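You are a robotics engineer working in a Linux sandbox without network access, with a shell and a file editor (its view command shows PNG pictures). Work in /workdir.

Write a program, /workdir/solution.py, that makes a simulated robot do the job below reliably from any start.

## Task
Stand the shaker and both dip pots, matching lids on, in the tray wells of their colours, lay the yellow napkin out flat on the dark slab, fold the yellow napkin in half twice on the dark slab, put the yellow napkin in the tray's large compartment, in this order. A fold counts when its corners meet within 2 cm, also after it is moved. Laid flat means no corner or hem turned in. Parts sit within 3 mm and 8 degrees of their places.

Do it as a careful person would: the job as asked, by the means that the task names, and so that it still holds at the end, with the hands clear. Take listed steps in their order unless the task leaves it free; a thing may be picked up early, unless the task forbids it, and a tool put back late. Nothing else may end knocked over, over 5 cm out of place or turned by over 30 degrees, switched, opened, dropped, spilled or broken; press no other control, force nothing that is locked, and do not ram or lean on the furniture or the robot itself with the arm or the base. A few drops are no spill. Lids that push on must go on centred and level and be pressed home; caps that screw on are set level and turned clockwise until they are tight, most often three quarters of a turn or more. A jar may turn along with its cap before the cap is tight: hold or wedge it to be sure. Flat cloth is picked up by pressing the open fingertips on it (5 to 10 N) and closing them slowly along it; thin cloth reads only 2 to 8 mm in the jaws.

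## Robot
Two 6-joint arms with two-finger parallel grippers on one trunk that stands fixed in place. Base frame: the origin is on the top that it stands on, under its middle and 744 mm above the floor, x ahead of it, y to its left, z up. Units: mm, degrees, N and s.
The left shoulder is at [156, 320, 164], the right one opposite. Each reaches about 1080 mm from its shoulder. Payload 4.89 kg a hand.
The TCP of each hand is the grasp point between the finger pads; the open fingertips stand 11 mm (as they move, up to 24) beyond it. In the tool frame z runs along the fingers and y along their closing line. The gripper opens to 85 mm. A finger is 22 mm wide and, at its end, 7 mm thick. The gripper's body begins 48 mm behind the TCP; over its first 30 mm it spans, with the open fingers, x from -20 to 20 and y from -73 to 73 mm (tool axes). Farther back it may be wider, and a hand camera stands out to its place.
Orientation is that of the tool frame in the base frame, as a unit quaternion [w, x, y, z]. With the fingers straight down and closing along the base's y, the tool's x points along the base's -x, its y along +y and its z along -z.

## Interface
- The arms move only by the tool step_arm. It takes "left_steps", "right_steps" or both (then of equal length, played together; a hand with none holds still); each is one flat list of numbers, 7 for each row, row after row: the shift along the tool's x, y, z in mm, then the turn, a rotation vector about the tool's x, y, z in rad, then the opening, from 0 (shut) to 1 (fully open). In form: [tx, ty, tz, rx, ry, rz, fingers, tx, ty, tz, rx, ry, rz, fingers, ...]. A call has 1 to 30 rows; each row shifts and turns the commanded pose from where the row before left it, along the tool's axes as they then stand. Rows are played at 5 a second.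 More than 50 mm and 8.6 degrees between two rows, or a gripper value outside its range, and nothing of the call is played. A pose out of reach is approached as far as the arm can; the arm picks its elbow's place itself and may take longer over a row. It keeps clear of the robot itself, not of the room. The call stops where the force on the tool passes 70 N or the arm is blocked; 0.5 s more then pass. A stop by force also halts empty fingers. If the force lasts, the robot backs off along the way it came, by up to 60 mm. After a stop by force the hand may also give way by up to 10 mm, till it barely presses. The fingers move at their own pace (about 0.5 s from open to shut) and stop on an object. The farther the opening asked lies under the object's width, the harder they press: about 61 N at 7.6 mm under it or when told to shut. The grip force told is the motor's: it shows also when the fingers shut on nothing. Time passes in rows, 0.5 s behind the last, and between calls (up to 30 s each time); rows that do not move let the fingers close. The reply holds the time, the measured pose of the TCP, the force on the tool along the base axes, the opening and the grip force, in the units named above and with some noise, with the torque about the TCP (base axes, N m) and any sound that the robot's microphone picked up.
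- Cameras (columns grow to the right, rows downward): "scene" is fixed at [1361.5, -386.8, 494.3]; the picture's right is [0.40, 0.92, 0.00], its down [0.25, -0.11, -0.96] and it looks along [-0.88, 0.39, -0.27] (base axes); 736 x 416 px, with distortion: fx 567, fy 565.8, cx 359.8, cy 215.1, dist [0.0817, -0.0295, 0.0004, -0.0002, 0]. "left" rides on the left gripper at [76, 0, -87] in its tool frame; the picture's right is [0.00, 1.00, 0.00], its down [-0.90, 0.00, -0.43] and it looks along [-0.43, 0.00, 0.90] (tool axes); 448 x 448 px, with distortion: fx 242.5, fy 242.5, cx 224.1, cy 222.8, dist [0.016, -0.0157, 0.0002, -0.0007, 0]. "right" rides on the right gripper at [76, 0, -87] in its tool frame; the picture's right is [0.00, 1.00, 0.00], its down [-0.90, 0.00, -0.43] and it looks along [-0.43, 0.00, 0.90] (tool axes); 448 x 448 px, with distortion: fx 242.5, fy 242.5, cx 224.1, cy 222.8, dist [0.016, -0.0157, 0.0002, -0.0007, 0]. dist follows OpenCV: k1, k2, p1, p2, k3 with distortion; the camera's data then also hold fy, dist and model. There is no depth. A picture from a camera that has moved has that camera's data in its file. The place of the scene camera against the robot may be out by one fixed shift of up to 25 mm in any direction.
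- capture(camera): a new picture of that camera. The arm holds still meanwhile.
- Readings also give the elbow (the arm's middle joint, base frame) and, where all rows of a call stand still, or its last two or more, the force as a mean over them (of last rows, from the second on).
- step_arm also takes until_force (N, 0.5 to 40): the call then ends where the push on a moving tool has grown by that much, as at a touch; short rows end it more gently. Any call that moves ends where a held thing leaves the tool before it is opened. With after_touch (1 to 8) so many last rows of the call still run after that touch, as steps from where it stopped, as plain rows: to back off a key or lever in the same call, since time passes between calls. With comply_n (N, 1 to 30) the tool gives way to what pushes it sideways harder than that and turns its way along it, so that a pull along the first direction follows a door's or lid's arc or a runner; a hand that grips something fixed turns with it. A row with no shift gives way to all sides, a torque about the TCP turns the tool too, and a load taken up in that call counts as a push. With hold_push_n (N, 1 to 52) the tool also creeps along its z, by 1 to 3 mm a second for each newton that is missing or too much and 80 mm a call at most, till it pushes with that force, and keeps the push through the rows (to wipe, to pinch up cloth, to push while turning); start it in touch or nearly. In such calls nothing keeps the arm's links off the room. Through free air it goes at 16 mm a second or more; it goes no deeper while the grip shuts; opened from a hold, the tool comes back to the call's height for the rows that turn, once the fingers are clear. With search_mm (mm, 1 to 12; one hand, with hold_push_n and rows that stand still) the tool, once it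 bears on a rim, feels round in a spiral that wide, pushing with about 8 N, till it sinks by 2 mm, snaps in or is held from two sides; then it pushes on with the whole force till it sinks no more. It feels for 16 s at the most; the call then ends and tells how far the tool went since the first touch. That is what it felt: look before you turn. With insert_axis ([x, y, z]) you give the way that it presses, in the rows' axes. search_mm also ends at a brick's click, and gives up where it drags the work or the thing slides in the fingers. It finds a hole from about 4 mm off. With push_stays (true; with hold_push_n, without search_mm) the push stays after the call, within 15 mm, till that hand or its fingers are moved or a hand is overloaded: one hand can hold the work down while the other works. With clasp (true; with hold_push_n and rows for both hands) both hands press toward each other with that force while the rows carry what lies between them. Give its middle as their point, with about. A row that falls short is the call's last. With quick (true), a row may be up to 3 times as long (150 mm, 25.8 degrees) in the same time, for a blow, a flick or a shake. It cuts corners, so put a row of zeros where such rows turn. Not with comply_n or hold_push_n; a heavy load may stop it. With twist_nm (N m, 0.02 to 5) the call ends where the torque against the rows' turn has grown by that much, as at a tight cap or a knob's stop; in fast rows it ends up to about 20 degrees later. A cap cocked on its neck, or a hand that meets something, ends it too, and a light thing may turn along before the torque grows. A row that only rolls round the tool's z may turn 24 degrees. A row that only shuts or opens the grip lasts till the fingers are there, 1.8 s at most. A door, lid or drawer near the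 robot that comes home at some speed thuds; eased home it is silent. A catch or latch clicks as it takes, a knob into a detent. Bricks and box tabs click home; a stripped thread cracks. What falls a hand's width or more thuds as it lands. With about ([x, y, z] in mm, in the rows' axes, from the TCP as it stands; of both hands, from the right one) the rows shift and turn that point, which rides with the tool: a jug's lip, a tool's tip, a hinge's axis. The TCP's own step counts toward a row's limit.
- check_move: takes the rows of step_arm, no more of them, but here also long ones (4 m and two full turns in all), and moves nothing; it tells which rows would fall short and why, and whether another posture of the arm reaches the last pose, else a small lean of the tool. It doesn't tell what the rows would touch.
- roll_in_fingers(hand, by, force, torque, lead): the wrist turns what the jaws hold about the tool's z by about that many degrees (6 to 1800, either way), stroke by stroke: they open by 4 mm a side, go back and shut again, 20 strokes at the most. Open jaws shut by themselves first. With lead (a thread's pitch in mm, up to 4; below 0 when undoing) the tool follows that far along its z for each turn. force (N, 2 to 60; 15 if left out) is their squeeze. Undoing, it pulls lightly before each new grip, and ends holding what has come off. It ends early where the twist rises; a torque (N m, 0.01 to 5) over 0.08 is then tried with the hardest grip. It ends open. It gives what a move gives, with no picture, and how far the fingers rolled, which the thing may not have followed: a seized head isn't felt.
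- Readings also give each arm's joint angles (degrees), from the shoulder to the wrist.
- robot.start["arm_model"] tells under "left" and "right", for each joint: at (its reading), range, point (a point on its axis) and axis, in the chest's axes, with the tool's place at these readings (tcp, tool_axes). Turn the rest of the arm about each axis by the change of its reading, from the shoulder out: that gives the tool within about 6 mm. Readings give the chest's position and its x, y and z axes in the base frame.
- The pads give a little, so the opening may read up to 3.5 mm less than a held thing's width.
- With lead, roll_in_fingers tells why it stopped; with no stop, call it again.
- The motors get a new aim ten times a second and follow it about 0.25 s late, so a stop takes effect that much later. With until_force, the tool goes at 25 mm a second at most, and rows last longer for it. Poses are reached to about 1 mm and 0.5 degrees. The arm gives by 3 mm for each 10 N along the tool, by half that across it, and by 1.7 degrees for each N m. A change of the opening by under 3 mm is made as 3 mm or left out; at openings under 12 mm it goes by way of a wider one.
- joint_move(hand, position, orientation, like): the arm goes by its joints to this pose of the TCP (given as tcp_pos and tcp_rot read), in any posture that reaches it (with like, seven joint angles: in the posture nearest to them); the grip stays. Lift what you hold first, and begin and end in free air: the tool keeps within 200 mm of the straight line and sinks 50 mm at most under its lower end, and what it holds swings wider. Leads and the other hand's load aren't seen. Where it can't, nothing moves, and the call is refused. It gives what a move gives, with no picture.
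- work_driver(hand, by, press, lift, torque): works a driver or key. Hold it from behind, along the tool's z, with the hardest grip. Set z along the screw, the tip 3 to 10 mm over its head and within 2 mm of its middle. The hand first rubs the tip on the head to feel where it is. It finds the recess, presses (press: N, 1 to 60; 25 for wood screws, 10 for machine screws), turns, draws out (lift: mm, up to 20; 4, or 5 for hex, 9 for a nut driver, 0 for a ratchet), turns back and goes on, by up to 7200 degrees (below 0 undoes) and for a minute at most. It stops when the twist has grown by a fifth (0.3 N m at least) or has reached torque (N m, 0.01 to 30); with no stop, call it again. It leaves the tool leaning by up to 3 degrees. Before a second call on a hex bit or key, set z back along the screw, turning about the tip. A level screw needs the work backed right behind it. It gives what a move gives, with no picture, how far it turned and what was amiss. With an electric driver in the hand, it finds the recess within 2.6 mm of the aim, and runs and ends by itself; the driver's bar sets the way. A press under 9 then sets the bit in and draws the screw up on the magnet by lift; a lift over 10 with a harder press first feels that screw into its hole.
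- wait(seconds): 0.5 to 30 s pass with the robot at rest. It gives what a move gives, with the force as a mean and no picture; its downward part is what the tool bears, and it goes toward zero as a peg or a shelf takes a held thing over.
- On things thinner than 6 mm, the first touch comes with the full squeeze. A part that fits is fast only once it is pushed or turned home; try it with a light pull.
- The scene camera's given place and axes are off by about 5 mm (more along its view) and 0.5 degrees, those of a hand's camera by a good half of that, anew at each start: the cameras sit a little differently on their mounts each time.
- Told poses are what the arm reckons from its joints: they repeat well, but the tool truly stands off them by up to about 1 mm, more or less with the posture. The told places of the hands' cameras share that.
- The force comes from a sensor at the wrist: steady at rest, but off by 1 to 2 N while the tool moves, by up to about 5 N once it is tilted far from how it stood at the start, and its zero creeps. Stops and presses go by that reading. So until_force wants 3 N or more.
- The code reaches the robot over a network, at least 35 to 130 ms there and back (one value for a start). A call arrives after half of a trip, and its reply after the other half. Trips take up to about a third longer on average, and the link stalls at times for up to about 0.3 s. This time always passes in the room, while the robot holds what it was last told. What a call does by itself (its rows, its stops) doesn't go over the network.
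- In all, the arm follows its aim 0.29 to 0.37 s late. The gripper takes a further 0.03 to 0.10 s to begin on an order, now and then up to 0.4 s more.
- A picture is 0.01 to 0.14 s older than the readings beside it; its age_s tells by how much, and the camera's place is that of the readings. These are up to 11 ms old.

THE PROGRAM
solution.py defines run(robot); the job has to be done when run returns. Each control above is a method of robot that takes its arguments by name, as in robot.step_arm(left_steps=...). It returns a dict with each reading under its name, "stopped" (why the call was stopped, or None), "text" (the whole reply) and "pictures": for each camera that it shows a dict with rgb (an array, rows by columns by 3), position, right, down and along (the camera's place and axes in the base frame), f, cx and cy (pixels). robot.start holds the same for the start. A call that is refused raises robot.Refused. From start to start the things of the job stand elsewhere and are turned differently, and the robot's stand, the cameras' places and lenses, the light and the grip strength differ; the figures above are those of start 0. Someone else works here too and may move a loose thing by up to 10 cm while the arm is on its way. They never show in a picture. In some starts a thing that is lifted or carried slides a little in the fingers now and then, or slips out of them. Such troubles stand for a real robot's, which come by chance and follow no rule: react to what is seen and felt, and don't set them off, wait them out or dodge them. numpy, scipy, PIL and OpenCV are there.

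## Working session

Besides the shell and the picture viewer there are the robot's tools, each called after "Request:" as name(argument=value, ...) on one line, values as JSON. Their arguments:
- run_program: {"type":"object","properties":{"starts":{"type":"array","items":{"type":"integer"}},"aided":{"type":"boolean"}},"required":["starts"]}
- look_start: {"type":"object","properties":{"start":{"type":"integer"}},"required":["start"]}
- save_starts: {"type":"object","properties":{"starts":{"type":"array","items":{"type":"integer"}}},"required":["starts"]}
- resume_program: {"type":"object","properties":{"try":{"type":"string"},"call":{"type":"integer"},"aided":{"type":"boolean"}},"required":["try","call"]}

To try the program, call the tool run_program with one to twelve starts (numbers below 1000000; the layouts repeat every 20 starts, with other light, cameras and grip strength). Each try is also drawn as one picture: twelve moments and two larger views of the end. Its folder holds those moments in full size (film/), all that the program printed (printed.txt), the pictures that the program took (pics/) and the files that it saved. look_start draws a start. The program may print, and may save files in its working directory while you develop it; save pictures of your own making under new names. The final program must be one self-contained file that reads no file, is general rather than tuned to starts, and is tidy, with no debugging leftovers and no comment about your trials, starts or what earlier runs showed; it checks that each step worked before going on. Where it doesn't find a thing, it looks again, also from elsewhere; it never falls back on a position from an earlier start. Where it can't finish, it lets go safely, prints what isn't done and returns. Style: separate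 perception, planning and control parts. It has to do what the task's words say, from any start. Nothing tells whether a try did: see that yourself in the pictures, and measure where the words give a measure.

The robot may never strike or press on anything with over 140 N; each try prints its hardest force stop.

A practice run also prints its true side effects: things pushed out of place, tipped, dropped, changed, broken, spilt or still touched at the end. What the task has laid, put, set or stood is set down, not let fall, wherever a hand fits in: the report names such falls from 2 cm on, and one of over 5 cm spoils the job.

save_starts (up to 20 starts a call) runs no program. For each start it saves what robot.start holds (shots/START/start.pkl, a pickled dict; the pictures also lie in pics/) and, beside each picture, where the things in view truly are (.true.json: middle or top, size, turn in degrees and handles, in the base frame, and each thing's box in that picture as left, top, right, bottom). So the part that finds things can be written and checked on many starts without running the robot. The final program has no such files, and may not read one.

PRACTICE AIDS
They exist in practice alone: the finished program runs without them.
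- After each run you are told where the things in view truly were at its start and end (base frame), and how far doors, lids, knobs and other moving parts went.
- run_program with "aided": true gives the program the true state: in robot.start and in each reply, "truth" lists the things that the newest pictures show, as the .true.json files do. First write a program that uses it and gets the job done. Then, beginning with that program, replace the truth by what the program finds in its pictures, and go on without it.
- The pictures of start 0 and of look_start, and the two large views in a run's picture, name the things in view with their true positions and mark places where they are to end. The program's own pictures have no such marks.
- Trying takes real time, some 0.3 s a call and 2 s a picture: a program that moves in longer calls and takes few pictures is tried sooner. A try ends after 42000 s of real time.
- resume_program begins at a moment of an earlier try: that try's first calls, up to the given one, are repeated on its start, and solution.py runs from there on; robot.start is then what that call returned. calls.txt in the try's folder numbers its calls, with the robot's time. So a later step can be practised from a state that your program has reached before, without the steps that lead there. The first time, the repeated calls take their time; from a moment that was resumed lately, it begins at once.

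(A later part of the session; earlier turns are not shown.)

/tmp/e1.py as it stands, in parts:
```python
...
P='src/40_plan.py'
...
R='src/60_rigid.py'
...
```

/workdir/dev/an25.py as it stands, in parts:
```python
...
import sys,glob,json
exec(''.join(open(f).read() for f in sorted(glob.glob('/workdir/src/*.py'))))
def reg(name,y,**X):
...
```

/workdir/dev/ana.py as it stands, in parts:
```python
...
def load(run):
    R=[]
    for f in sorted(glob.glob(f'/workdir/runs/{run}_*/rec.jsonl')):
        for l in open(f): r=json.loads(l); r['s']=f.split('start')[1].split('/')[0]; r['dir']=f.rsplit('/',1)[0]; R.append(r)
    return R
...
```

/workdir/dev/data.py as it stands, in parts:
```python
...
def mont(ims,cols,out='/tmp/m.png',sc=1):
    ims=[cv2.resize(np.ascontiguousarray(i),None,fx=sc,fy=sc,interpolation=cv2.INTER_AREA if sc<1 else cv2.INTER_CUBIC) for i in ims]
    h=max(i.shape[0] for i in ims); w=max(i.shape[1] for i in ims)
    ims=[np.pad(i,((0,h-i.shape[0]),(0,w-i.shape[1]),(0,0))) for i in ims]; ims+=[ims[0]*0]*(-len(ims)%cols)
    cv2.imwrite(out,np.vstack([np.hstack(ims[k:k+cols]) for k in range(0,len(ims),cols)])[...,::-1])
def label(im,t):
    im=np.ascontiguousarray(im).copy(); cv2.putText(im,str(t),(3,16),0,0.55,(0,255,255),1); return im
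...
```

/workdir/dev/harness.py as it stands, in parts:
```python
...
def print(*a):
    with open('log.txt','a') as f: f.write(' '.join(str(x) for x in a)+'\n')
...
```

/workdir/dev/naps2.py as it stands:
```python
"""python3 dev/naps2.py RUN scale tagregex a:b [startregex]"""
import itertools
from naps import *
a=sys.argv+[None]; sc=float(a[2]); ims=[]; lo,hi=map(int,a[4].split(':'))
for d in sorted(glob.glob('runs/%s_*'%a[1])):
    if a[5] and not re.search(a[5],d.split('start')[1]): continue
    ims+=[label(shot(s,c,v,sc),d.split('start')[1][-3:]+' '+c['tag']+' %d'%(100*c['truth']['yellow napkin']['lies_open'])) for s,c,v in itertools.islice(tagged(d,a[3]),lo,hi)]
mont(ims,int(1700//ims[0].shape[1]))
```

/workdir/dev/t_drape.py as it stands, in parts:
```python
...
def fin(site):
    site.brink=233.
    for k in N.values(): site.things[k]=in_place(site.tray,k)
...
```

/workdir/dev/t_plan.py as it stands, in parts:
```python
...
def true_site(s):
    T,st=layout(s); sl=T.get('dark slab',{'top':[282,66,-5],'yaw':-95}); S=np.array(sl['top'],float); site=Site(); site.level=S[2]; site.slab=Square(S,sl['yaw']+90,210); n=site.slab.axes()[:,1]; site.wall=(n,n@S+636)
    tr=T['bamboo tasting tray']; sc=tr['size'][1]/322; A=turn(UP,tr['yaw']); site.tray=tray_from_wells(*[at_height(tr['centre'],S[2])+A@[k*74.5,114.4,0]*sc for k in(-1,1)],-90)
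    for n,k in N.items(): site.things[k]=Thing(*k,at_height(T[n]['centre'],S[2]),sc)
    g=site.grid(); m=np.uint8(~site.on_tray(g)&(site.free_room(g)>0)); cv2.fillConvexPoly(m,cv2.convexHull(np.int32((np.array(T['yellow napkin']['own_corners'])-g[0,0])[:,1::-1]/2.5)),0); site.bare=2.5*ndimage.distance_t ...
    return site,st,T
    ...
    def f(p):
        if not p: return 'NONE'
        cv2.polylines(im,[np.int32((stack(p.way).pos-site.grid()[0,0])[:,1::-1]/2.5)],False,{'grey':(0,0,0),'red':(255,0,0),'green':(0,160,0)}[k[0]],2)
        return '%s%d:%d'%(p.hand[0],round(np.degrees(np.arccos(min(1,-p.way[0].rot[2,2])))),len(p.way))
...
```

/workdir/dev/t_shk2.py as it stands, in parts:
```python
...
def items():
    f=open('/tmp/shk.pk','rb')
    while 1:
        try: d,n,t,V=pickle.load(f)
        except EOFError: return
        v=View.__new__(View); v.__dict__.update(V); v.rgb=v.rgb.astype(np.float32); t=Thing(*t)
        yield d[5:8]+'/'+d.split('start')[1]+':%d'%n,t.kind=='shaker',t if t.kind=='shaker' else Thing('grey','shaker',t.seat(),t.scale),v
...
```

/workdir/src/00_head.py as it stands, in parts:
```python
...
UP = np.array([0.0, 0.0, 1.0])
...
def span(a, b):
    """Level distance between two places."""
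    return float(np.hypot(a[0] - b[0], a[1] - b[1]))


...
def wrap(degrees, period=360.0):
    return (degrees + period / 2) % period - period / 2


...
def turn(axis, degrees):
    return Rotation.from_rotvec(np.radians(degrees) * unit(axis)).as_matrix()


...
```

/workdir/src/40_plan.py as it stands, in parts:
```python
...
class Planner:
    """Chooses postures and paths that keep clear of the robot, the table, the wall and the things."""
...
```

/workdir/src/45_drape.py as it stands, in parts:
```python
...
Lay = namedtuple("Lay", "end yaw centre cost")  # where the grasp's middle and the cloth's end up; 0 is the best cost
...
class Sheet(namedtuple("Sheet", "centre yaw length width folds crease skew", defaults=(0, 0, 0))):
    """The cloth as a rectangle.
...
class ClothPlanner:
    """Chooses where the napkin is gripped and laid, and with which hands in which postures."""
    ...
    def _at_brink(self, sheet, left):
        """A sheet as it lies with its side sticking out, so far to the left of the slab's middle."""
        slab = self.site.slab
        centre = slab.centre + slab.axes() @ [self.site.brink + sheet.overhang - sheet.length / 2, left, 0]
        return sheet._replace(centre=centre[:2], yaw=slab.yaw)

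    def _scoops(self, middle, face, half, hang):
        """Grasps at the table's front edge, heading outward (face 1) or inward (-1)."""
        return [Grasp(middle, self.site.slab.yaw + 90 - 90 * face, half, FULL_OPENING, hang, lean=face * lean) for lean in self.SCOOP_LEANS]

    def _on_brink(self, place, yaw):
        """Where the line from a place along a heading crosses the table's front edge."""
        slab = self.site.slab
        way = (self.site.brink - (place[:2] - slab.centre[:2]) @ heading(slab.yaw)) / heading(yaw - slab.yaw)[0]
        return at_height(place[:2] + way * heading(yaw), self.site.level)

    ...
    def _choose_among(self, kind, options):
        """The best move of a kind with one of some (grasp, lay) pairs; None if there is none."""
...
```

View /tmp/m.png

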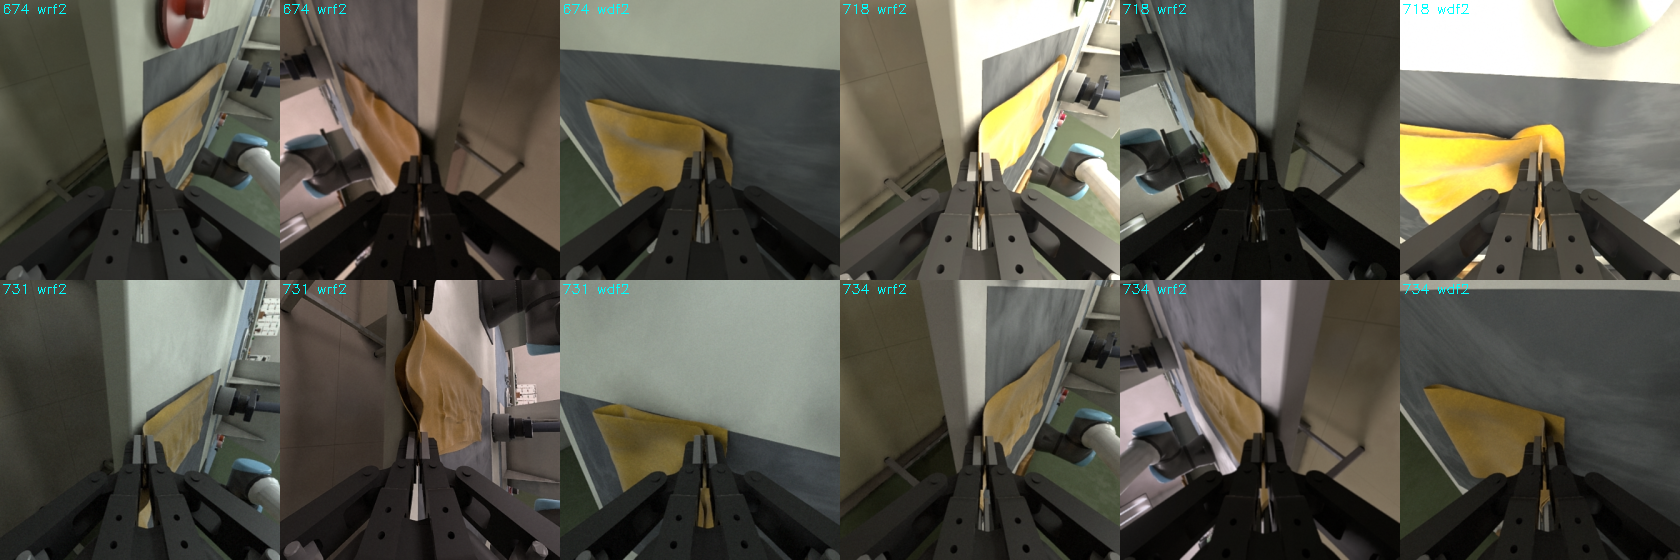

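```bash
cd /workdir; python3 - <<'E'
import sys; sys.path.insert(0,'dev')
from data import *
ims=[]
for s in('2710','2734','2724'):
    d='runs/041_start'+s; T=[(int(l.split()[1]),l.split()[2:]) for l in open(d+'/log.txt') if l.startswith('tag')]
    lab=[t for t in T if t[1][0]=='lab']; pick=[t for t in T if t[1][0] in('b','wrin')][-2:]+[lab[0],lab[1],lab[10]]
    for n,w in pick: ims.append(label(cv2.resize(np.asarray(pickle.load(open(d+'/cap%03d.pk'%n,'rb'))['pic']['rgb'])[(slice(100,340),)*2 if w[0]=='lab' else ...],(330,330),interpolation=cv2.INTER_CUBIC),s+' '+' '.join(w)))
mont(ims,5)
E
cd dev; cat an22.py | head -20; python3 an22.py 035 037 040 041
```

```text
import re,glob,json,sys,collections,numpy as np
O=[]
for run in sys.argv[1:]:
  for d in sorted(glob.glob('/workdir/runs/%s_*'%run)):
    try: R=[json.loads(l) for l in open(d+'/rec.jsonl')]
    except FileNotFoundError: continue
    for a,b in zip(R,R[1:]):
        if b.get('kind')=='Stow' and b.get('held'):
            Q=np.array(b['Q']); S=np.linalg.norm(Q-np.roll(Q,1,0),axis=1); C=np.array(b['C1']); D=max(np.linalg.norm(p-q) for p in C for q in C)
            (h,hold),=b['holds'].items(); ins=np.linalg.norm((np.mean(b['Cr'],0)-b['Pr'][0])[:2])
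            O.append((round(S.min()),'%s %s D%d box%d fill%.2f lean%d %s %s%s way%d in%d j%d %s'%(run,d[-4:],D,min(b['box'][2:]),b['area']/np.prod(b['box'][2:]),b['grasp']['lean'],b['leans'],h[0],hold[1:],(b['lay']['yaw']-b['comp'][1]+5)%360//90*90,ins,b['judged'],b['var'] or '')))
for o in sorted(O): print(*o)
66 037 2062 D15 box161 fill0.72 lean-55 [0, 35] r[-90, 0] way180 in53 j0 {'peel': 1.05, 'ci': 54}
73 037 2047 D15 box163 fill0.70 lean-55 [0, 35] l[-90, 0] way270 in42 j0 {'peel': 0.85, 'ci': 46}
80 037 1996 D8 box160 fill0.78 lean-55 [0, 35] r[-90, 0] way180 in51 j0 {'peel': 1.05, 'ci': 54}
87 035 1846 D12 box155 fill0.75 lean-55 [0, 35] r[-90, -15] way270 in39 j0 {'crease': False, 'hold': 0, 'brush': 60, 'ci': 48, 'pi': 38}
90 035 1824 D16 box160 fill0.81 lean-55 [0, 35] r[-90, 0] way270 in44 j0 {'crease': False, 'hold': 1, 'brush': 100, 'ci': 48, 'pi': 38}
94 037 2158 D20 box159 fill0.80 lean-55 [0, 35] r[90, 0] way270 in50 j0 {'peel': 1.05, 'ci': 54}
107 040 2661 D28 box146 fill0.85 lean55 [0, 35] l[90, 0] way180 in48 j0 
111 035 1893 D12 box158 fill0.83 lean55 [0, 35] r[90, 0] way180 in41 j0 {'crease': False, 'hold': 0, 'brush': 100, 'ci': 40, 'pi': 50}
111 041 2710 D12 box154 fill0.84 lean55 [0, 35] l[90, 30] way90 in38 j0 
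117 040 2670 D13 box156 fill0.87 lean55 [0, 35] l[90, 30] way90 in38 j0 
122 041 2734 D7 box138 fill0.86 lean55 [0, 35] l[90, 15] way90 in53 j0 
125 040 2640 D13 box157 fill0.90 lean55 [0, 35] l[90, 0] way90 in50 j4 
126 037 2085 D27 box153 fill0.87 lean55 [0, 35] r[90, 0] way270 in39 j0 {'peel': 0.85, 'ci': 46}
131 040 2642 D13 box155 fill0.89 lean55 [0, 35] l[90, 0] way180 in45 j4 
134 035 1748 D31 box156 fill0.88 lean-55 [0, 0] l[90, -15] way180 in156 j0 {'crease': True, 'hold': 1, 'brush': 100, 'ci': 48, 'pi': 38}
134 041 2737 D11 box159 fill0.89 lean55 [20, 20] l[90, 0] way270 in46 j4 
140 037 1974 D23 box157 fill0.89 lean55 [0, 35] l[90, 15] way90 in57 j4 {'peel': 0.85, 'ci': 54}
142 035 1748 D26 box155 fill0.90 lean-55 [0, 35] r[-90, 0] way0 in151 j3 {'crease': True, 'hold': 1, 'brush': 100, 'ci': 40, 'pi': 50}
142 040 2652 D9 box156 fill0.93 lean55 [0, 20] l[-90, 0] way0 in47 j4 
146 035 1748 D26 box153 fill0.93 lean55 [0, 35] l[90, 0] way0 in150 j3 {'crease': True, 'hold': 1, 'brush': 100, 'ci': 56, 'pi': 50}
146 037 2135 D18 box159 fill0.90 lean55 [20, 20] l[90, 15] way180 in41 j4 {'peel': 0.85, 'ci': 54}
147 040 2674 D26 box165 fill0.90 lean55 [0, 35] l[90, 15] way90 in43 j4 
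147 040 2679 D7 box160 fill0.91 lean55 [0, 20] l[-90, 0] way180 in47 j4 
148 041 2724 D10 box158 fill0.92 lean55 [0, 35] l[90, 0] way270 in47 j4 
150 040 2656 D11 box160 fill0.94 lean55 [0, 35] r[90, -15] way180 in51 j4 
151 035 1748 D35 box159 fill0.93 lean55 [0, 35] l[90, 0] way0 in155 j3 {'crease': True, 'hold': 1, 'brush': 100, 'ci': 48, 'pi': 38}
151 040 2648 D14 box161 fill0.92 lean55 [0, 35] l[90, 0] way0 in44 j4 
152 037 2112 D15 box159 fill0.93 lean55 [0, 20] l[90, -15] way180 in46 j4 {'peel': 1.05, 'ci': 54}
153 037 1920 D11 box163 fill0.92 lean55 [0, 35] l[90, 0] way90 in50 j4 {'peel': 0.85, 'ci': 54}
153 037 1948 D12 box166 fill0.92 lean-55 [0, 35] l[-90, 0] way0 in54 j3 {'peel': 1.05, 'ci': 54}
153 037 2039 D13 box158 fill0.94 lean55 [0, 20] l[-90, 0] way180 in51 j4 {'peel': 1.05, 'ci': 54}
153 037 2135 D37 box163 fill0.93 lean-55 [0, 35] l[-90, 0] way180 in44 j3 {'peel': 0.85, 'ci': 46}
153 041 2706 D10 box162 fill0.93 lean55 [0, 35] l[90, 15] way270 in53 j4 
153 041 2718 D13 box162 fill0.93 lean55 [20, 20] l[90, 15] way270 in51 j4 
153 041 2729 D9 box161 fill0.93 lean55 [20, 20] l[90, 15] way90 in55 j4 
154 035 1870 D19 box163 fill0.91 lean-55 [0, 35] l[90, 0] way90 in48 j4 {'crease': False, 'hold': 1, 'brush': 60, 'ci': 48, 'pi': 38}
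154 037 2085 D36 box163 fill0.91 lean-55 [0, 35] r[-90, 0] way270 in46 j3 {'peel': 0.85, 'ci': 54}
154 040 2645 D9 box162 fill0.93 lean55 [0, 35] l[90, 0] way270 in48 j4 
154 040 2667 D16 box165 fill0.91 lean40 [0, 0] r[-90, -30] way90 in43 j4 
155 035 1893 D12 box163 fill0.94 lean-55 [0, 35] l[-90, 0] way180 in45 j3 {'crease': False, 'hold': 0, 'brush': 100, 'ci': 48, 'pi': 38}
155 035 1917 D15 box161 fill0.96 lean55 [0, 35] l[90, -15] way180 in42 j3 {'crease': False, 'hold': 1, 'brush': 100, 'ci': 56, 'pi': 50}
155 035 1917 D18 box159 fill0.95 lean55 [20, 20] l[90, 0] way270 in45 j4 {'crease': False, 'hold': 1, 'brush': 100, 'ci': 48, 'pi': 38}
155 037 1920 D13 box164 fill0.93 lean-55 [0, 35] l[-90, -15] way90 in49 j3 {'peel': 0.85, 'ci': 62}
155 037 2112 D7 box161 fill0.95 lean55 [0, 35] r[90, -15] way180 in48 j3 {'peel': 1.05, 'ci': 54}
155 037 2135 D40 box160 fill0.94 lean55 [0, 35] l[90, 0] way180 in54 j3 {'peel': 0.85, 'ci': 62}
156 035 1846 D12 box163 fill0.93 lean55 [0, 35] r[90, 0] way270 in49 j3 {'crease': False, 'hold': 0, 'brush': 60, 'ci': 48, 'pi': 38}
156 035 1870 D19 box159 fill0.96 lean-55 [0, 35] l[-90, 0] way180 in39 j3 {'crease': False, 'hold': 1, 'brush': 60, 'ci': 40, 'pi': 50}
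156 037 1920 D10 box161 fill0.95 lean55 [0, 35] l[90, 15] way90 in48 j3 {'peel': 0.85, 'ci': 54}
156 037 2047 D14 box164 fill0.96 lean-55 [0, 35] l[-90, 0] way270 in56 j3 {'peel': 0.85, 'ci': 54}
156 041 2713 D9 box163 fill0.94 lean55 [0, 20] l[-90, -15] way270 in39 j4 
157 035 1716 D26 box165 fill0.92 lean-55 [0, 35] r[-90, 0] way180 in152 j3 {'crease': True, 'hold': 1, 'brush': 60, 'ci': 48, 'pi': 38}
157 035 1870 D18 box160 fill0.96 lean55 [0, 35] r[90, 0] way180 in55 j3 {'crease': False, 'hold': 1, 'brush': 60, 'ci': 56, 'pi': 50}
157 035 1893 D11 box163 fill0.94 lean55 [0, 35] r[90, 0] way180 in46 j3 {'crease': False, 'hold': 0, 'brush': 100, 'ci': 48, 'pi': 38}
157 035 1917 D14 box165 fill0.93 lean55 [0, 35] l[90, 0] way180 in37 j3 {'crease': False, 'hold': 1, 'brush': 100, 'ci': 48, 'pi': 38}
157 037 1920 D19 box168 fill0.94 lean55 [0, 35] r[90, 0] way90 in42 j3 {'peel': 0.85, 'ci': 46}
157 037 1948 D10 box164 fill0.96 lean55 [0, 35] r[-90, 0] way0 in54 j3 {'peel': 1.05, 'ci': 54}
157 037 1948 D13 box164 fill0.94 lean55 [0, 35] l[90, 0] way0 in52 j4 {'peel': 1.05, 'ci': 54}
157 037 2047 D13 box164 fill0.95 lean55 [0, 35] r[90, 0] way270 in51 j3 {'peel': 0.85, 'ci': 54}
157 041 2731 D22 box162 fill0.91 lean55 [20, 20] l[-90, 0] way270 in40 j4 
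158 035 1716 D23 box165 fill0.93 lean-55 [0, 35] r[-90, -15] way90 in156 j4 {'crease': True, 'hold': 1, 'brush': 60, 'ci': 48, 'pi': 38}
158 035 1716 D28 box166 fill0.92 lean55 [0, 35] l[90, 0] way180 in154 j3 {'crease': True, 'hold': 1, 'brush': 60, 'ci': 48, 'pi': 38}
158 035 1727 D13 box168 fill0.94 lean-55 [0, 35] r[-90, 0] way270 in159 j3 {'crease': True, 'hold': 0, 'brush': 100, 'ci': 56, 'pi': 50}
158 037 1974 D13 box163 fill0.94 lean-55 [0, 35] r[-90, 0] way90 in54 j3 {'peel': 0.85, 'ci': 54}
158 037 2039 D12 box162 fill0.95 lean55 [0, 35] r[90, 0] way0 in54 j3 {'peel': 1.05, 'ci': 54}
158 037 2039 D14 box162 fill0.95 lean-55 [0, 35] r[-90, 0] way0 in58 j3 {'peel': 1.05, 'ci': 62}
158 037 2112 D12 box163 fill0.94 lean-55 [0, 35] l[-90, 0] way180 in60 j3 {'peel': 1.05, 'ci': 62}
158 037 2112 D6 box164 fill0.94 lean-55 [0, 35] l[-90, 0] way180 in54 j3 {'peel': 1.05, 'ci': 54}
158 041 2715 D13 box165 fill0.92 lean55 [0, 0] l[90, 30] way90 in50 j4 
159 035 1727 D13 box166 fill0.95 lean-55 [0, 35] r[-90, 0] way270 in160 j3 {'crease': True, 'hold': 0, 'brush': 100, 'ci': 48, 'pi': 38}
159 035 1727 D14 box166 fill0.94 lean55 [0, 35] l[90, 0] way270 in157 j3 {'crease': True, 'hold': 0, 'brush': 100, 'ci': 40, 'pi': 50}
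159 035 1748 D29 box165 fill0.93 lean-55 [0, 35] r[-90, 0] way0 in153 j3 {'crease': True, 'hold': 1, 'brush': 100, 'ci': 48, 'pi': 38}
159 035 1763 D11 box165 fill0.95 lean55 [0, 35] r[90, 0] way0 in156 j3 {'crease': True, 'hold': 0, 'brush': 60, 'ci': 48, 'pi': 38}
159 035 1763 D16 box168 fill0.93 lean-55 [0, 35] l[90, 0] way270 in159 j4 {'crease': True, 'hold': 0, 'brush': 60, 'ci': 48, 'pi': 38}
159 035 1763 D23 box164 fill0.94 lean-55 [0, 35] l[-90, 0] way0 in161 j3 {'crease': True, 'hold': 0, 'brush': 60, 'ci': 48, 'pi': 38}
159 035 1870 D20 box164 fill0.95 lean55 [0, 35] r[90, 0] way180 in48 j3 {'crease': False, 'hold': 1, 'brush': 60, 'ci': 48, 'pi': 38}
159 035 1917 D16 box169 fill0.91 lean-55 [0, 35] r[-90, 0] way180 in45 j3 {'crease': False, 'hold': 1, 'brush': 100, 'ci': 48, 'pi': 38}
159 037 1974 D10 box163 fill0.95 lean55 [0, 35] r[90, -15] way90 in62 j3 {'peel': 0.85, 'ci': 54}
159 037 2039 D16 box163 fill0.95 lean55 [0, 35] l[90, 0] way0 in45 j3 {'peel': 1.05, 'ci': 46}
159 037 2039 D18 box164 fill0.94 lean-55 [0, 35] r[-90, 0] way0 in51 j3 {'peel': 1.05, 'ci': 54}
159 037 2085 D36 box161 fill0.93 lean55 [0, 35] r[90, 0] way270 in54 j3 {'peel': 0.85, 'ci': 54}
159 037 2112 D10 box164 fill0.94 lean55 [0, 35] r[90, 0] way180 in47 j3 {'peel': 1.05, 'ci': 46}
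159 037 2135 D21 box163 fill0.95 lean-55 [0, 35] l[-90, 0] way180 in57 j3 {'peel': 0.85, 'ci': 54}
160 035 1716 D19 box165 fill0.92 lean-55 [0, 35] r[-90, 0] way180 in155 j3 {'crease': True, 'hold': 1, 'brush': 60, 'ci': 40, 'pi': 50}
160 035 1716 D20 box165 fill0.93 lean55 [0, 35] l[90, 0] way180 in159 j3 {'crease': True, 'hold': 1, 'brush': 60, 'ci': 56, 'pi': 50}
160 035 1727 D5 box164 fill0.95 lean55 [0, 35] l[90, 0] way270 in155 j3 {'crease': True, 'hold': 0, 'brush': 100, 'ci': 48, 'pi': 38}
160 035 1763 D9 box165 fill0.96 lean-55 [0, 35] l[-90, 0] way0 in161 j3 {'crease': True, 'hold': 0, 'brush': 60, 'ci': 56, 'pi': 50}
160 037 1948 D12 box165 fill0.94 lean-55 [0, 35] l[-90, 0] way0 in57 j3 {'peel': 1.05, 'ci': 62}
160 037 1948 D16 box165 fill0.93 lean55 [0, 35] r[90, 0] way0 in42 j3 {'peel': 1.05, 'ci': 46}
161 035 1727 D53 box168 fill0.94 lean55 [20, 20] l[-90, 15] way270 in163 j4 {'crease': True, 'hold': 0, 'brush': 100, 'ci': 48, 'pi': 38}
161 035 1870 D22 box164 fill0.96 lean-55 [0, 35] l[-90, 0] way180 in45 j3 {'crease': False, 'hold': 1, 'brush': 60, 'ci': 48, 'pi': 38}
161 037 1974 D15 box166 fill0.94 lean-55 [0, 35] r[-90, 0] way90 in46 j3 {'peel': 0.85, 'ci': 46}
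161 037 2135 D23 box164 fill0.95 lean55 [0, 35] l[90, 0] way180 in52 j3 {'peel': 0.85, 'ci': 54}
162 035 1763 D21 box165 fill0.94 lean55 [0, 35] r[90, 0] way0 in159 j3 {'crease': True, 'hold': 0, 'brush': 60, 'ci': 40, 'pi': 50}
162 035 1917 D14 box166 fill0.94 lean-55 [0, 35] r[-90, 0] way180 in33 j3 {'crease': False, 'hold': 1, 'brush': 100, 'ci': 40, 'pi': 50}
163 037 1920 D18 box167 fill0.95 lean-55 [0, 35] l[-90, 0] way90 in51 j3 {'peel': 0.85, 'ci': 54}
163 037 1974 D19 box166 fill0.95 lean55 [0, 35] r[90, -15] way90 in51 j3 {'peel': 0.85, 'ci': 62}
```

View /tmp/m.png

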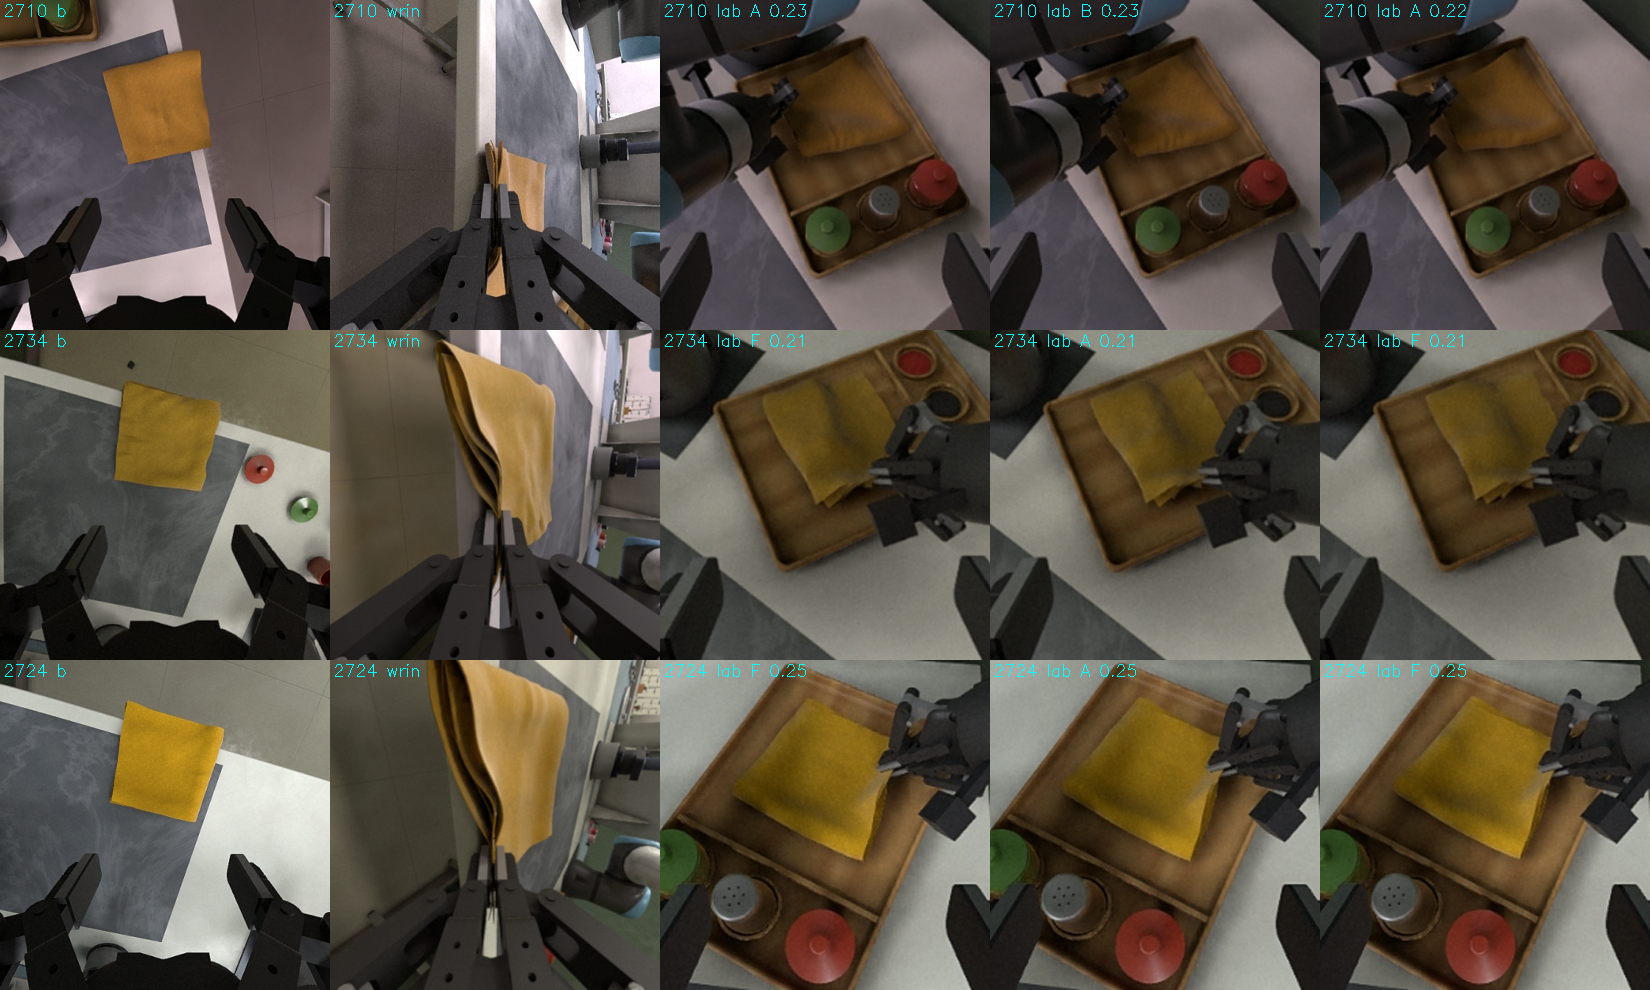

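```bash
cd /workdir; cat dev/t_plan.py | head -20; cat > dev/t_two.py <<'E'
from t_drape import *
for s in eval(sys.argv[1]):
    site,st,T=true_site(s); fin(site); P=ClothPlanner(Planner(site)); sl=site.slab; t0=time.time(); o=[]
    centre,yaw,_=site.tray.compartment
    for left in(-100,0,100):
      sheet=P._at_brink(Sheet(0,0,162,162,2,1),left); hang=sheet.length-sheet.overhang; middle=P._on_brink(sheet.centre,sheet.yaw)
      for face in(1,-1):
        opts=[(g,Lay(centre+turn(UP,way)@[hang-81,0,0],way,centre,0)) for g in P._scoops(middle,face,65,hang) for way in yaw+np.arange(0,360,90)]
        m=P._choose_among(TightStow,opts); o.append('%s%s'%('+-'[face<0],f(m,site)+('/%d'%m.worth if m else '')))
      o.append('|')
    print(s,centre[:2].round(),round(sl.yaw),*o,'%.0fs'%(time.time()-t0),flush=True)
E
cd dev; (python3 t_two.py 'range(10)' > /tmp/a 2>&1 & python3 t_two.py 'range(10,20)' > /tmp/b 2>&1; wait); cat /tmp/a /tmp/b
```

```text
import sys,time; sys.path.insert(0,'dev'); from data import *; from lay import layout
G=src(); globals().update(G)
N={'pepper shaker':('grey','shaker'),'salsa pot':('red','pot'),'guacamole pot':('green','pot'),'salsa pot lid':('red','lid'),'guacamole pot lid':('green','lid')}
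def true_site(s):
    T,st=layout(s); sl=T.get('dark slab',{'top':[282,66,-5],'yaw':-95}); S=np.array(sl['top'],float); site=Site(); site.level=S[2]; site.slab=Square(S,sl['yaw']+90,210); n=site.slab.axes()[:,1]; site.wall=(n,n@S+636)
    tr=T['bamboo tasting tray']; sc=tr['size'][1]/322; A=turn(UP,tr['yaw']); site.tray=tray_from_wells(*[at_height(tr['centre'],S[2])+A@[k*74.5,114.4,0]*sc for k in(-1,1)],-90)
    for n,k in N.items(): site.things[k]=Thing(*k,at_height(T[n]['centre'],S[2]),sc)
    g=site.grid(); m=np.uint8(~site.on_tray(g)&(site.free_room(g)>0)); cv2.fillConvexPoly(m,cv2.convexHull(np.int32((np.array(T['yellow napkin']['own_corners'])-g[0,0])[:,1::-1]/2.5)),0); site.bare=2.5*ndimage.distance_transform_edt(m); site.brink=233.
    return site,st,T
if __name__=='__main__':
  ims=[]
  for s in eval(sys.argv[1]):
    site,st,T=true_site(s); pl=Planner(site); J={h:np.delete(st[h+'_joint angles'],2) for h in HANDS}; o=[]; t0=time.time(); im=np.repeat(np.uint8(255-90*(site.bare==0)-60*((site.grid()-site.slab.centre)@site.slab.axes()[:,0]>233))[...,None],3,2)
    def f(p):
        if not p: return 'NONE'
        cv2.polylines(im,[np.int32((stack(p.way).pos-site.grid()[0,0])[:,1::-1]/2.5)],False,{'grey':(0,0,0),'red':(255,0,0),'green':(0,160,0)}[k[0]],2)
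        return '%s%d:%d'%(p.hand[0],round(np.degrees(np.arccos(min(1,-p.way[0].rot[2,2])))),len(p.way))
    for k in N.values():
        th=site.things[k]; goal=(site.things[k[0],'pot'] if k[1]=='lid' else site.tray.wells[k[0]]).seat(); p=pl.transfer(th,goal,J)
        sp=site.slab.centre+site.slab.axes()@[120,-120,0]
0 [335. 475.] -32 +- -- | +- -- | +- -- | 3s
1 [304. 514.] -2 +- -- | +- -- | +- -- | 2s
2 [295. 490.] -11 +- -- | +- -- | +- -- | 3s
3 [380. 418.] -3 +-7l1r1^2/67 -- | +-7l1r1^2/67 -- | +-7l1r1^2/67 -- | 2s
4 [401. 498.] -6 +- -- | +- -- | +- -- | 2s
5 [475. 466.] -10 +- -- | +- -- | +- -- | 2s
6 [376. 441.] -6 +- -- | +- -- | +- -- | 3s
7 [312. 358.] 2 +- -- | +- -- | +- -- | 2s
8 [368. 451.] -2 +- -- | +- -- | +- -- | 2s
9 [278. 442.] -6 +- -- | +- -- | +- -- | 2s
10 [266. 377.] -9 +- -- | +- -- | +- -- | 3s
11 [339. 508.] -5 +- -- | +- -- | +- -- | 2s
12 [313. 583.] -2 +- -- | +- -- | +- -- | 2s
13 [321. 404.] -3 +- -- | +- -- | +- -- | 2s
14 [316. 428.] -6 +- -- | +- -- | +- -- | 2s
15 [276. 454.] 6 +- -- | +- -- | +- -- | 2s
16 [169. 192.] -3 +- -- | +- -- | +- -- | 2s
17 [295. 568.] -3 +- -- | +- -- | +- -- | 2s
18 [400. 394.] -3 +7r2^2/64 --173r2^3/58 | +7r2^2/64 --173r2^3/58 | +7r2^2/64 --173r2^3/58 | 2s
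19 [320. 343.] -6 +13~l1r2^2/38 -- | +13~l1r2^2/38 -- | +13~l1r2^2/38 -- | 3s
```

```bash
cd /workdir; ls runs/041_start2710 | grep -v "^cap" ; ls runs/041_start2710/film; python3 - <<'E'
import sys; sys.path.insert(0,'dev')
from data import *
ims=[]
for s in('2710','2734','2724','2737','2729','2731'):
    for f in sorted(glob.glob('runs/041_start%s/film/*'%s))[-6:]:
        im=cv2.imread(f)[...,::-1]; x=im.astype(float)+8; g=np.log(x[...,1]/x[...,2])*(x[...,0]>x[...,1])*(x[...,0]<1.6*x[...,1]); g=cv2.blur(g,(21,21)); r,c=np.unravel_index(g.argmax(),g.shape)
        P=np.pad(im,((70,70),(70,70),(0,0)))[r:r+140,c:c+140]; ims.append(label(cv2.resize(P,(190,190),interpolation=cv2.INTER_CUBIC),s+f[-9:-4]))
print(im.shape); mont(ims,6)
E
```

```text
calls.txt
eyes.pk
film
film.png
log.txt
pics
printed.txt
rec.jsonl
solution.py
00_0s.png
01_43s.png
02_88s.png
03_148s.png
04_226s.png
05_323s.png
06_452s.png
07_646s.png
08_847s.png
09_1045s.png
10_1222s.png
11_1420s.png
(400, 640, 3)
```

View /tmp/m.png

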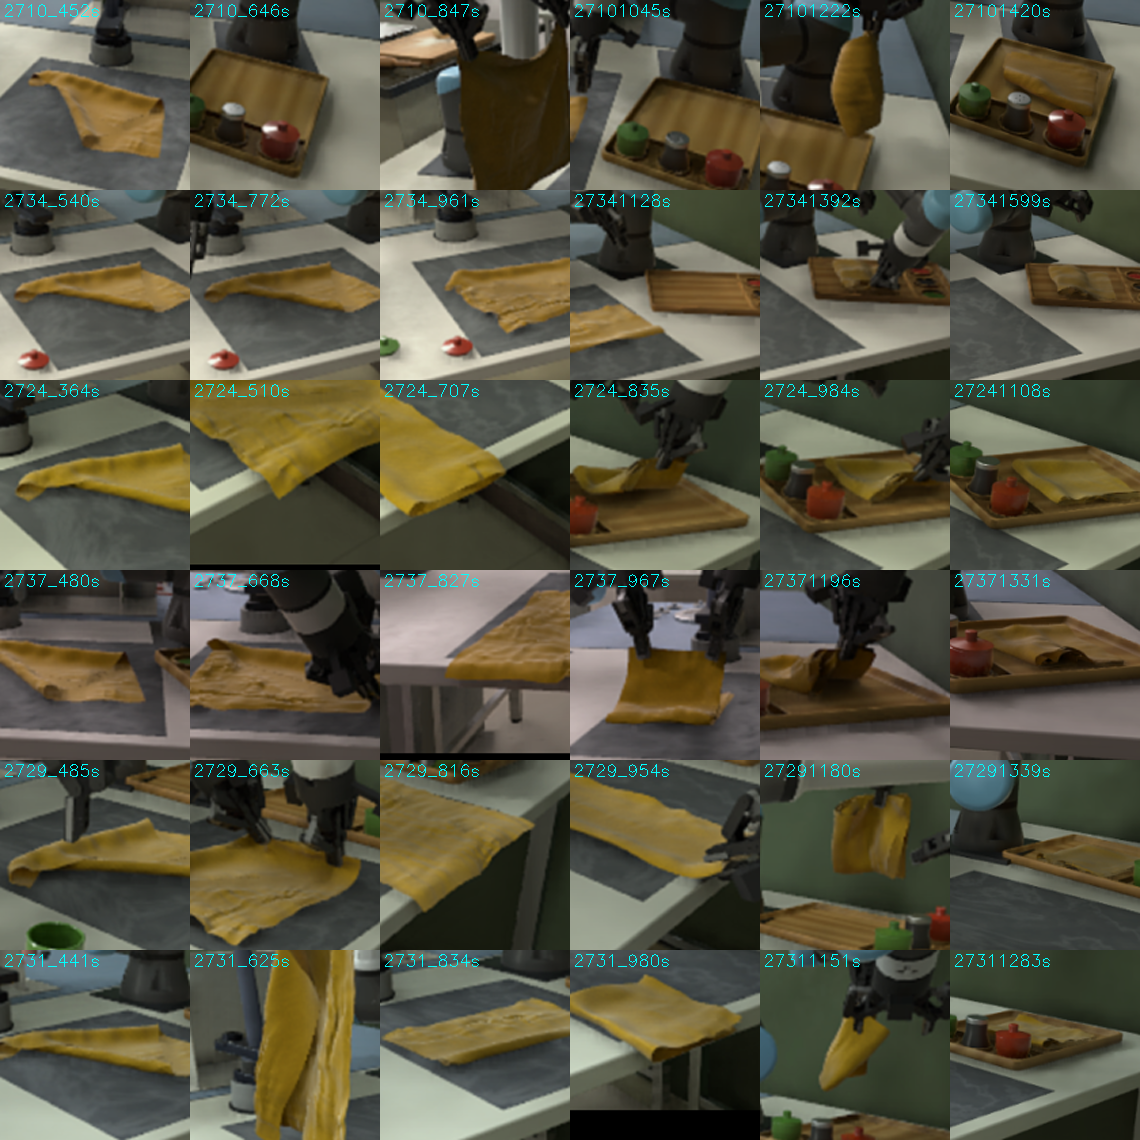

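```bash
cd /workdir; cat > dev/an26.py <<'E'
import sys,glob,json
exec(''.join(open(f).read() for f in sorted(glob.glob('/workdir/src/*.py'))))
for run in sys.argv[1:]:
  for d in sorted(glob.glob('/workdir/runs/%s_*'%run)):
    try: R=[json.loads(l) for l in open(d+'/rec.jsonl')]
    except FileNotFoundError: continue
    o=[]
    for a,b in zip(R,R[1:]):
        if b.get('kind') in('Stow','TightStow') and b.get('held') and not b['var'].get('crease'):
            Q=np.array(b['Q']); S=np.linalg.norm(Q-np.roll(Q,1,0),axis=1); F=turn(UP,b['slab'][1]); c=(np.array(b['Cr'])-b['Pr'][0])@F; tray=span(b['lay']['centre'],b['comp'][0])<20
            (h,hold),=b['holds'].items(); mx=lambda C:max(np.linalg.norm(np.subtract(p,q)) for p in C for q in C)
            o.append('%s%s %3d in%2d fl%2d..%2d w%.1f g%2d t%3d r%4d D%d>%d'%('sT'[int(tray)],'+-'[b['grasp']['lean']<0],S.min(),abs(c[:,1].mean()),np.hypot(c[:,0],c[:,2]).min(),np.hypot(c[:,0],c[:,2]).max(),*b['pinches'][-1][0][2:],hold[2]*np.sign(hold[1]*c[:,1].mean()*b['grasp']['lean']),wrap(b['lay']['yaw']-b['grasp']['yaw'])*np.sign(c[:,1].mean()),mx(b['Cr']),mx(b['C1'])))
    if o: print(d[-4:],' | '.join(o))
E
python3 dev/an26.py 035 037 040 041
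```

```text
1824 s-  90 in41 fl15..23 w3.2 g30 t  0 r-180 D15>16
1846 s+ 155 in47 fl12..20 w2.4 g74 t  0 r   0 D16>12 | s-  86 in38 fl10..19 w2.7 g73 t-15 r-180 D17>12
1870 s- 161 in41 fl16..26 w3.2 g10 t  0 r 179 D17>22 | s+ 159 in47 fl 4..19 w3.2 g30 t  0 r   0 D18>20 | s- 156 in37 fl 2..19 w3.2 g30 t  0 r-179 D21>19 | s+ 157 in53 fl12..26 w3.2 g19 t  0 r   0 D23>18 | T- 153 in45 fl14..24 w3.2 g19 t  0 r -78 D19>19
1893 s+ 156 in44 fl13..21 w2.9 g52 t  0 r   0 D9>11 | s- 155 in44 fl10..18 w2.9 g51 t  0 r-179 D10>12 | s+ 110 in38 fl13..24 w2.9 g51 t  0 r   0 D13>12
1917 s- 158 in43 fl 6..21 w2.8 g55 t  0 r-180 D18>16 | s+ 156 in36 fl 5..17 w2.8 g56 t  0 r   0 D13>14 | s- 161 in31 fl 9..18 w3.2 g20 t  0 r 180 D12>14 | s+ 155 in42 fl 3..14 w2.8 g55 t-15 r   0 D11>15 | T+ 154 in45 fl 4..15 w2.8 g55 t  0 r  19 D12>18
1920 s+ 156 in44 fl19..24 w3.2 g17 t-15 r   0 D16>10 | s- 162 in49 fl14..20 w3.2 g26 t  0 r 180 D19>18 | s+ 156 in40 fl 9..18 w3.2 g26 t  0 r   0 D18>19 | s- 154 in47 fl10..20 w3.2 g26 t-15 r-180 D16>13 | T+ 153 in49 fl 8..15 w3.2 g26 t  0 r  27 D14>11
1948 s+ 157 in53 fl10..16 w2.9 g66 t  0 r   0 D11>10 | s- 152 in52 fl11..20 w2.9 g66 t  0 r-180 D11>12 | s+ 160 in40 fl12..20 w2.9 g66 t  0 r   0 D12>16 | s- 160 in55 fl 3..20 w2.9 g66 t  0 r 180 D18>12 | T+ 156 in51 fl 6..14 w2.9 g66 t  0 r -13 D14>13
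1974 s- 157 in53 fl12..21 w2.8 g57 t  0 r-180 D20>13 | s+ 159 in60 fl10..15 w3.2 g23 t 15 r   0 D8>10 | s- 160 in44 fl11..19 w2.8 g56 t  0 r 180 D9>15 | s+ 162 in50 fl 5..16 w2.8 g57 t-15 r   0 D17>19 | T+ 140 in56 fl 8..21 w2.8 g56 t 15 r -30 D17>23
1996 s-  79 in50 fl12..16 w2.9 g88 t  0 r 180 D11>8
2039 s+ 157 in50 fl18..25 w2.9 g47 t  0 r   0 D18>12 | s- 158 in47 fl17..26 w3.1 g31 t  0 r 180 D19>18 | s+ 159 in43 fl12..20 w3.1 g33 t  0 r   0 D14>16 | s- 158 in57 fl12..19 w2.9 g48 t  0 r-180 D16>14 | T+ 153 in48 fl14..23 w2.9 g47 t  0 r-103 D18>13
2047 s- 155 in53 fl15..24 w2.9 g48 t  0 r 180 D24>14 | s+ 156 in49 fl10..22 w2.9 g48 t  0 r   0 D19>13 | s-  73 in40 fl14..21 w3.2 g48 t  0 r-180 D20>15
2062 s-  66 in52 fl 6..18 w3.1 g22 t  0 r-180 D21>15
2085 s+ 159 in51 fl14..24 w2.7 g49 t  0 r   0 D16>36 | s- 153 in44 fl11..21 w3.2 g49 t  0 r-179 D33>36 | s+ 125 in35 fl10..28 w3.6 g32 t  0 r   0 D34>27
2112 s+ 154 in47 fl 8..17 w2.9 g56 t-15 r   0 D18>7 | s- 157 in51 fl14..20 w2.9 g56 t  0 r-180 D19>6 | s+ 158 in45 fl12..17 w2.9 g56 t  0 r   0 D12>10 | s- 157 in56 fl20..24 w2.9 g56 t  0 r 180 D16>12 | T+ 152 in43 fl11..21 w2.9 g35 t-15 r -55 D11>15
2135 s- 158 in54 fl12..24 w3.2 g20 t  0 r 180 D18>21 | s+ 160 in51 fl 3..21 w3.2 g29 t  0 r   0 D22>23 | s- 152 in44 fl 0..20 w3.2 g29 t  0 r-180 D22>37 | s+ 155 in51 fl15..28 w3.2 g29 t  0 r   0 D36>40 | T+ 146 in37 fl17..25 w3.2 g29 t-15 r  72 D44>18
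2158 s-  94 in49 fl 7..20 w3.2 g28 t  0 r 180 D21>20
2640 T+ 124 in47 fl13..24 w3.2 g42 t  0 r  28 D23>13
2642 T+ 131 in43 fl15..19 w2.9 g73 t  0 r -79 D15>13
2645 T+ 154 in46 fl11..20 w2.9 g50 t  0 r   4 D11>9
2648 T+ 150 in43 fl 7..14 w3.1 g24 t  0 r -13 D11>14
2652 T+ 141 in45 fl12..21 w2.4 g90 t  0 r 124 D16>9
2656 T+ 150 in49 fl15..19 w2.9 g61 t 15 r  -4 D13>11
2661 T+ 106 in45 fl14..19 w2.7 g65 t  0 r -78 D14>28
2667 T+ 153 in42 fl 5..24 w3.1 g36 t-30 r-174 D22>16
2670 T+ 117 in36 fl10..16 w2.8 g63 t-30 r 101 D15>13
2674 T+ 147 in42 fl 4..23 w2.9 g38 t 15 r -29 D31>26
2679 T+ 146 in44 fl12..21 w2.7 g74 t  0 r-102 D18>7
2706 T+ 153 in52 fl11..20 w3.2 g20 t 15 r -83 D16>10
2710 T+ 111 in37 fl 8..13 w2.8 g80 t-30 r 101 D10>12
2713 T+ 156 in35 fl20..22 w3.1 g41 t-15 r -82 D7>9
2715 T+ 157 in48 fl10..27 w2.8 g64 t 30 r-162 D21>13
2718 T+ 152 in49 fl 5..22 w2.4 g92 t 15 r -82 D26>13
2724 T+ 148 in44 fl18..23 w2.4 g94 t  0 r -21 D17>10
2729 T+ 152 in51 fl17..24 w2.8 g66 t 15 r -95 D21>9
2731 T+ 156 in38 fl13..19 w2.8 g60 t  0 r  -1 D23>22
2734 T+ 122 in52 fl 9..16 w2.9 g58 t 15 r -29 D9>7
2737 T+ 133 in42 fl13..21 w2.8 g64 t  0 r  19 D13>11
```

```bash
cd /workdir; python3 dev/naps2.py 041 0.5 '^s' 0:14 2701; grep -n "GRIP_TILTS\b.*=\|RIGHTING_TILTS.*=\|TURNING_TILTS.*=\|GRIP_MARGIN.*=\|GRIP_YAWS.*=" src/*.py | cut -c1-200; sed -n 1,25p src/40_plan.py
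```

```text
src/40_plan.py:5:GRIP_TILTS = (0, 15, 30, 45, 55)
src/40_plan.py:6:RIGHTING_TILTS = (-55, -45, -30, -15, 0, 30, 55)
src/40_plan.py:7:TURNING_TILTS = (-90, 90, -75, 75, -110, 110)
src/40_plan.py:8:GRIP_YAWS = range(0, 360, 10)
src/40_plan.py:9:GRIP_MARGIN = 24.0
src/40_plan.py:153:        rooms = self.room(hand, postures, thing.shape.width + GRIP_MARGIN, things=self.site.obstacles(thing)).min(-1)


TRAVEL_HEIGHT = 125.0
CARRY_HEIGHT = 46.0  # just clear of the pots, so that a thing that slips out doesn't fall far
GRIP_TILTS = (0, 15, 30, 45, 55)
RIGHTING_TILTS = (-55, -45, -30, -15, 0, 30, 55)
TURNING_TILTS = (-90, 90, -75, 75, -110, 110)
GRIP_YAWS = range(0, 360, 10)
GRIP_MARGIN = 24.0

Transfer = namedtuple("Transfer", "hand way")
Turning = namedtuple("Turning", "hand take_rot put_rot laid")


def grip_line(thing, rot, level):
    """The poses by which a hand comes down on a thing: to look at it, over it, just clear of it and holding it.

    `rot` is the hand's orientation once it holds the thing upright.
    """
    shape, lean = thing.shape, turn(np.cross(UP, thing.axis), np.degrees(np.arccos(thing.axis[2])))
    pad = thing.foot + (shape.tips + 11 * abs(rot[2, 0]) - 10 * rot[2, 2]) * thing.axis
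    rot = lean @ rot
    along = rot[:, 2]
    hold = pad - (tip_reach(shape.width) - 10) * along
    near = hold + 26 * UP
```

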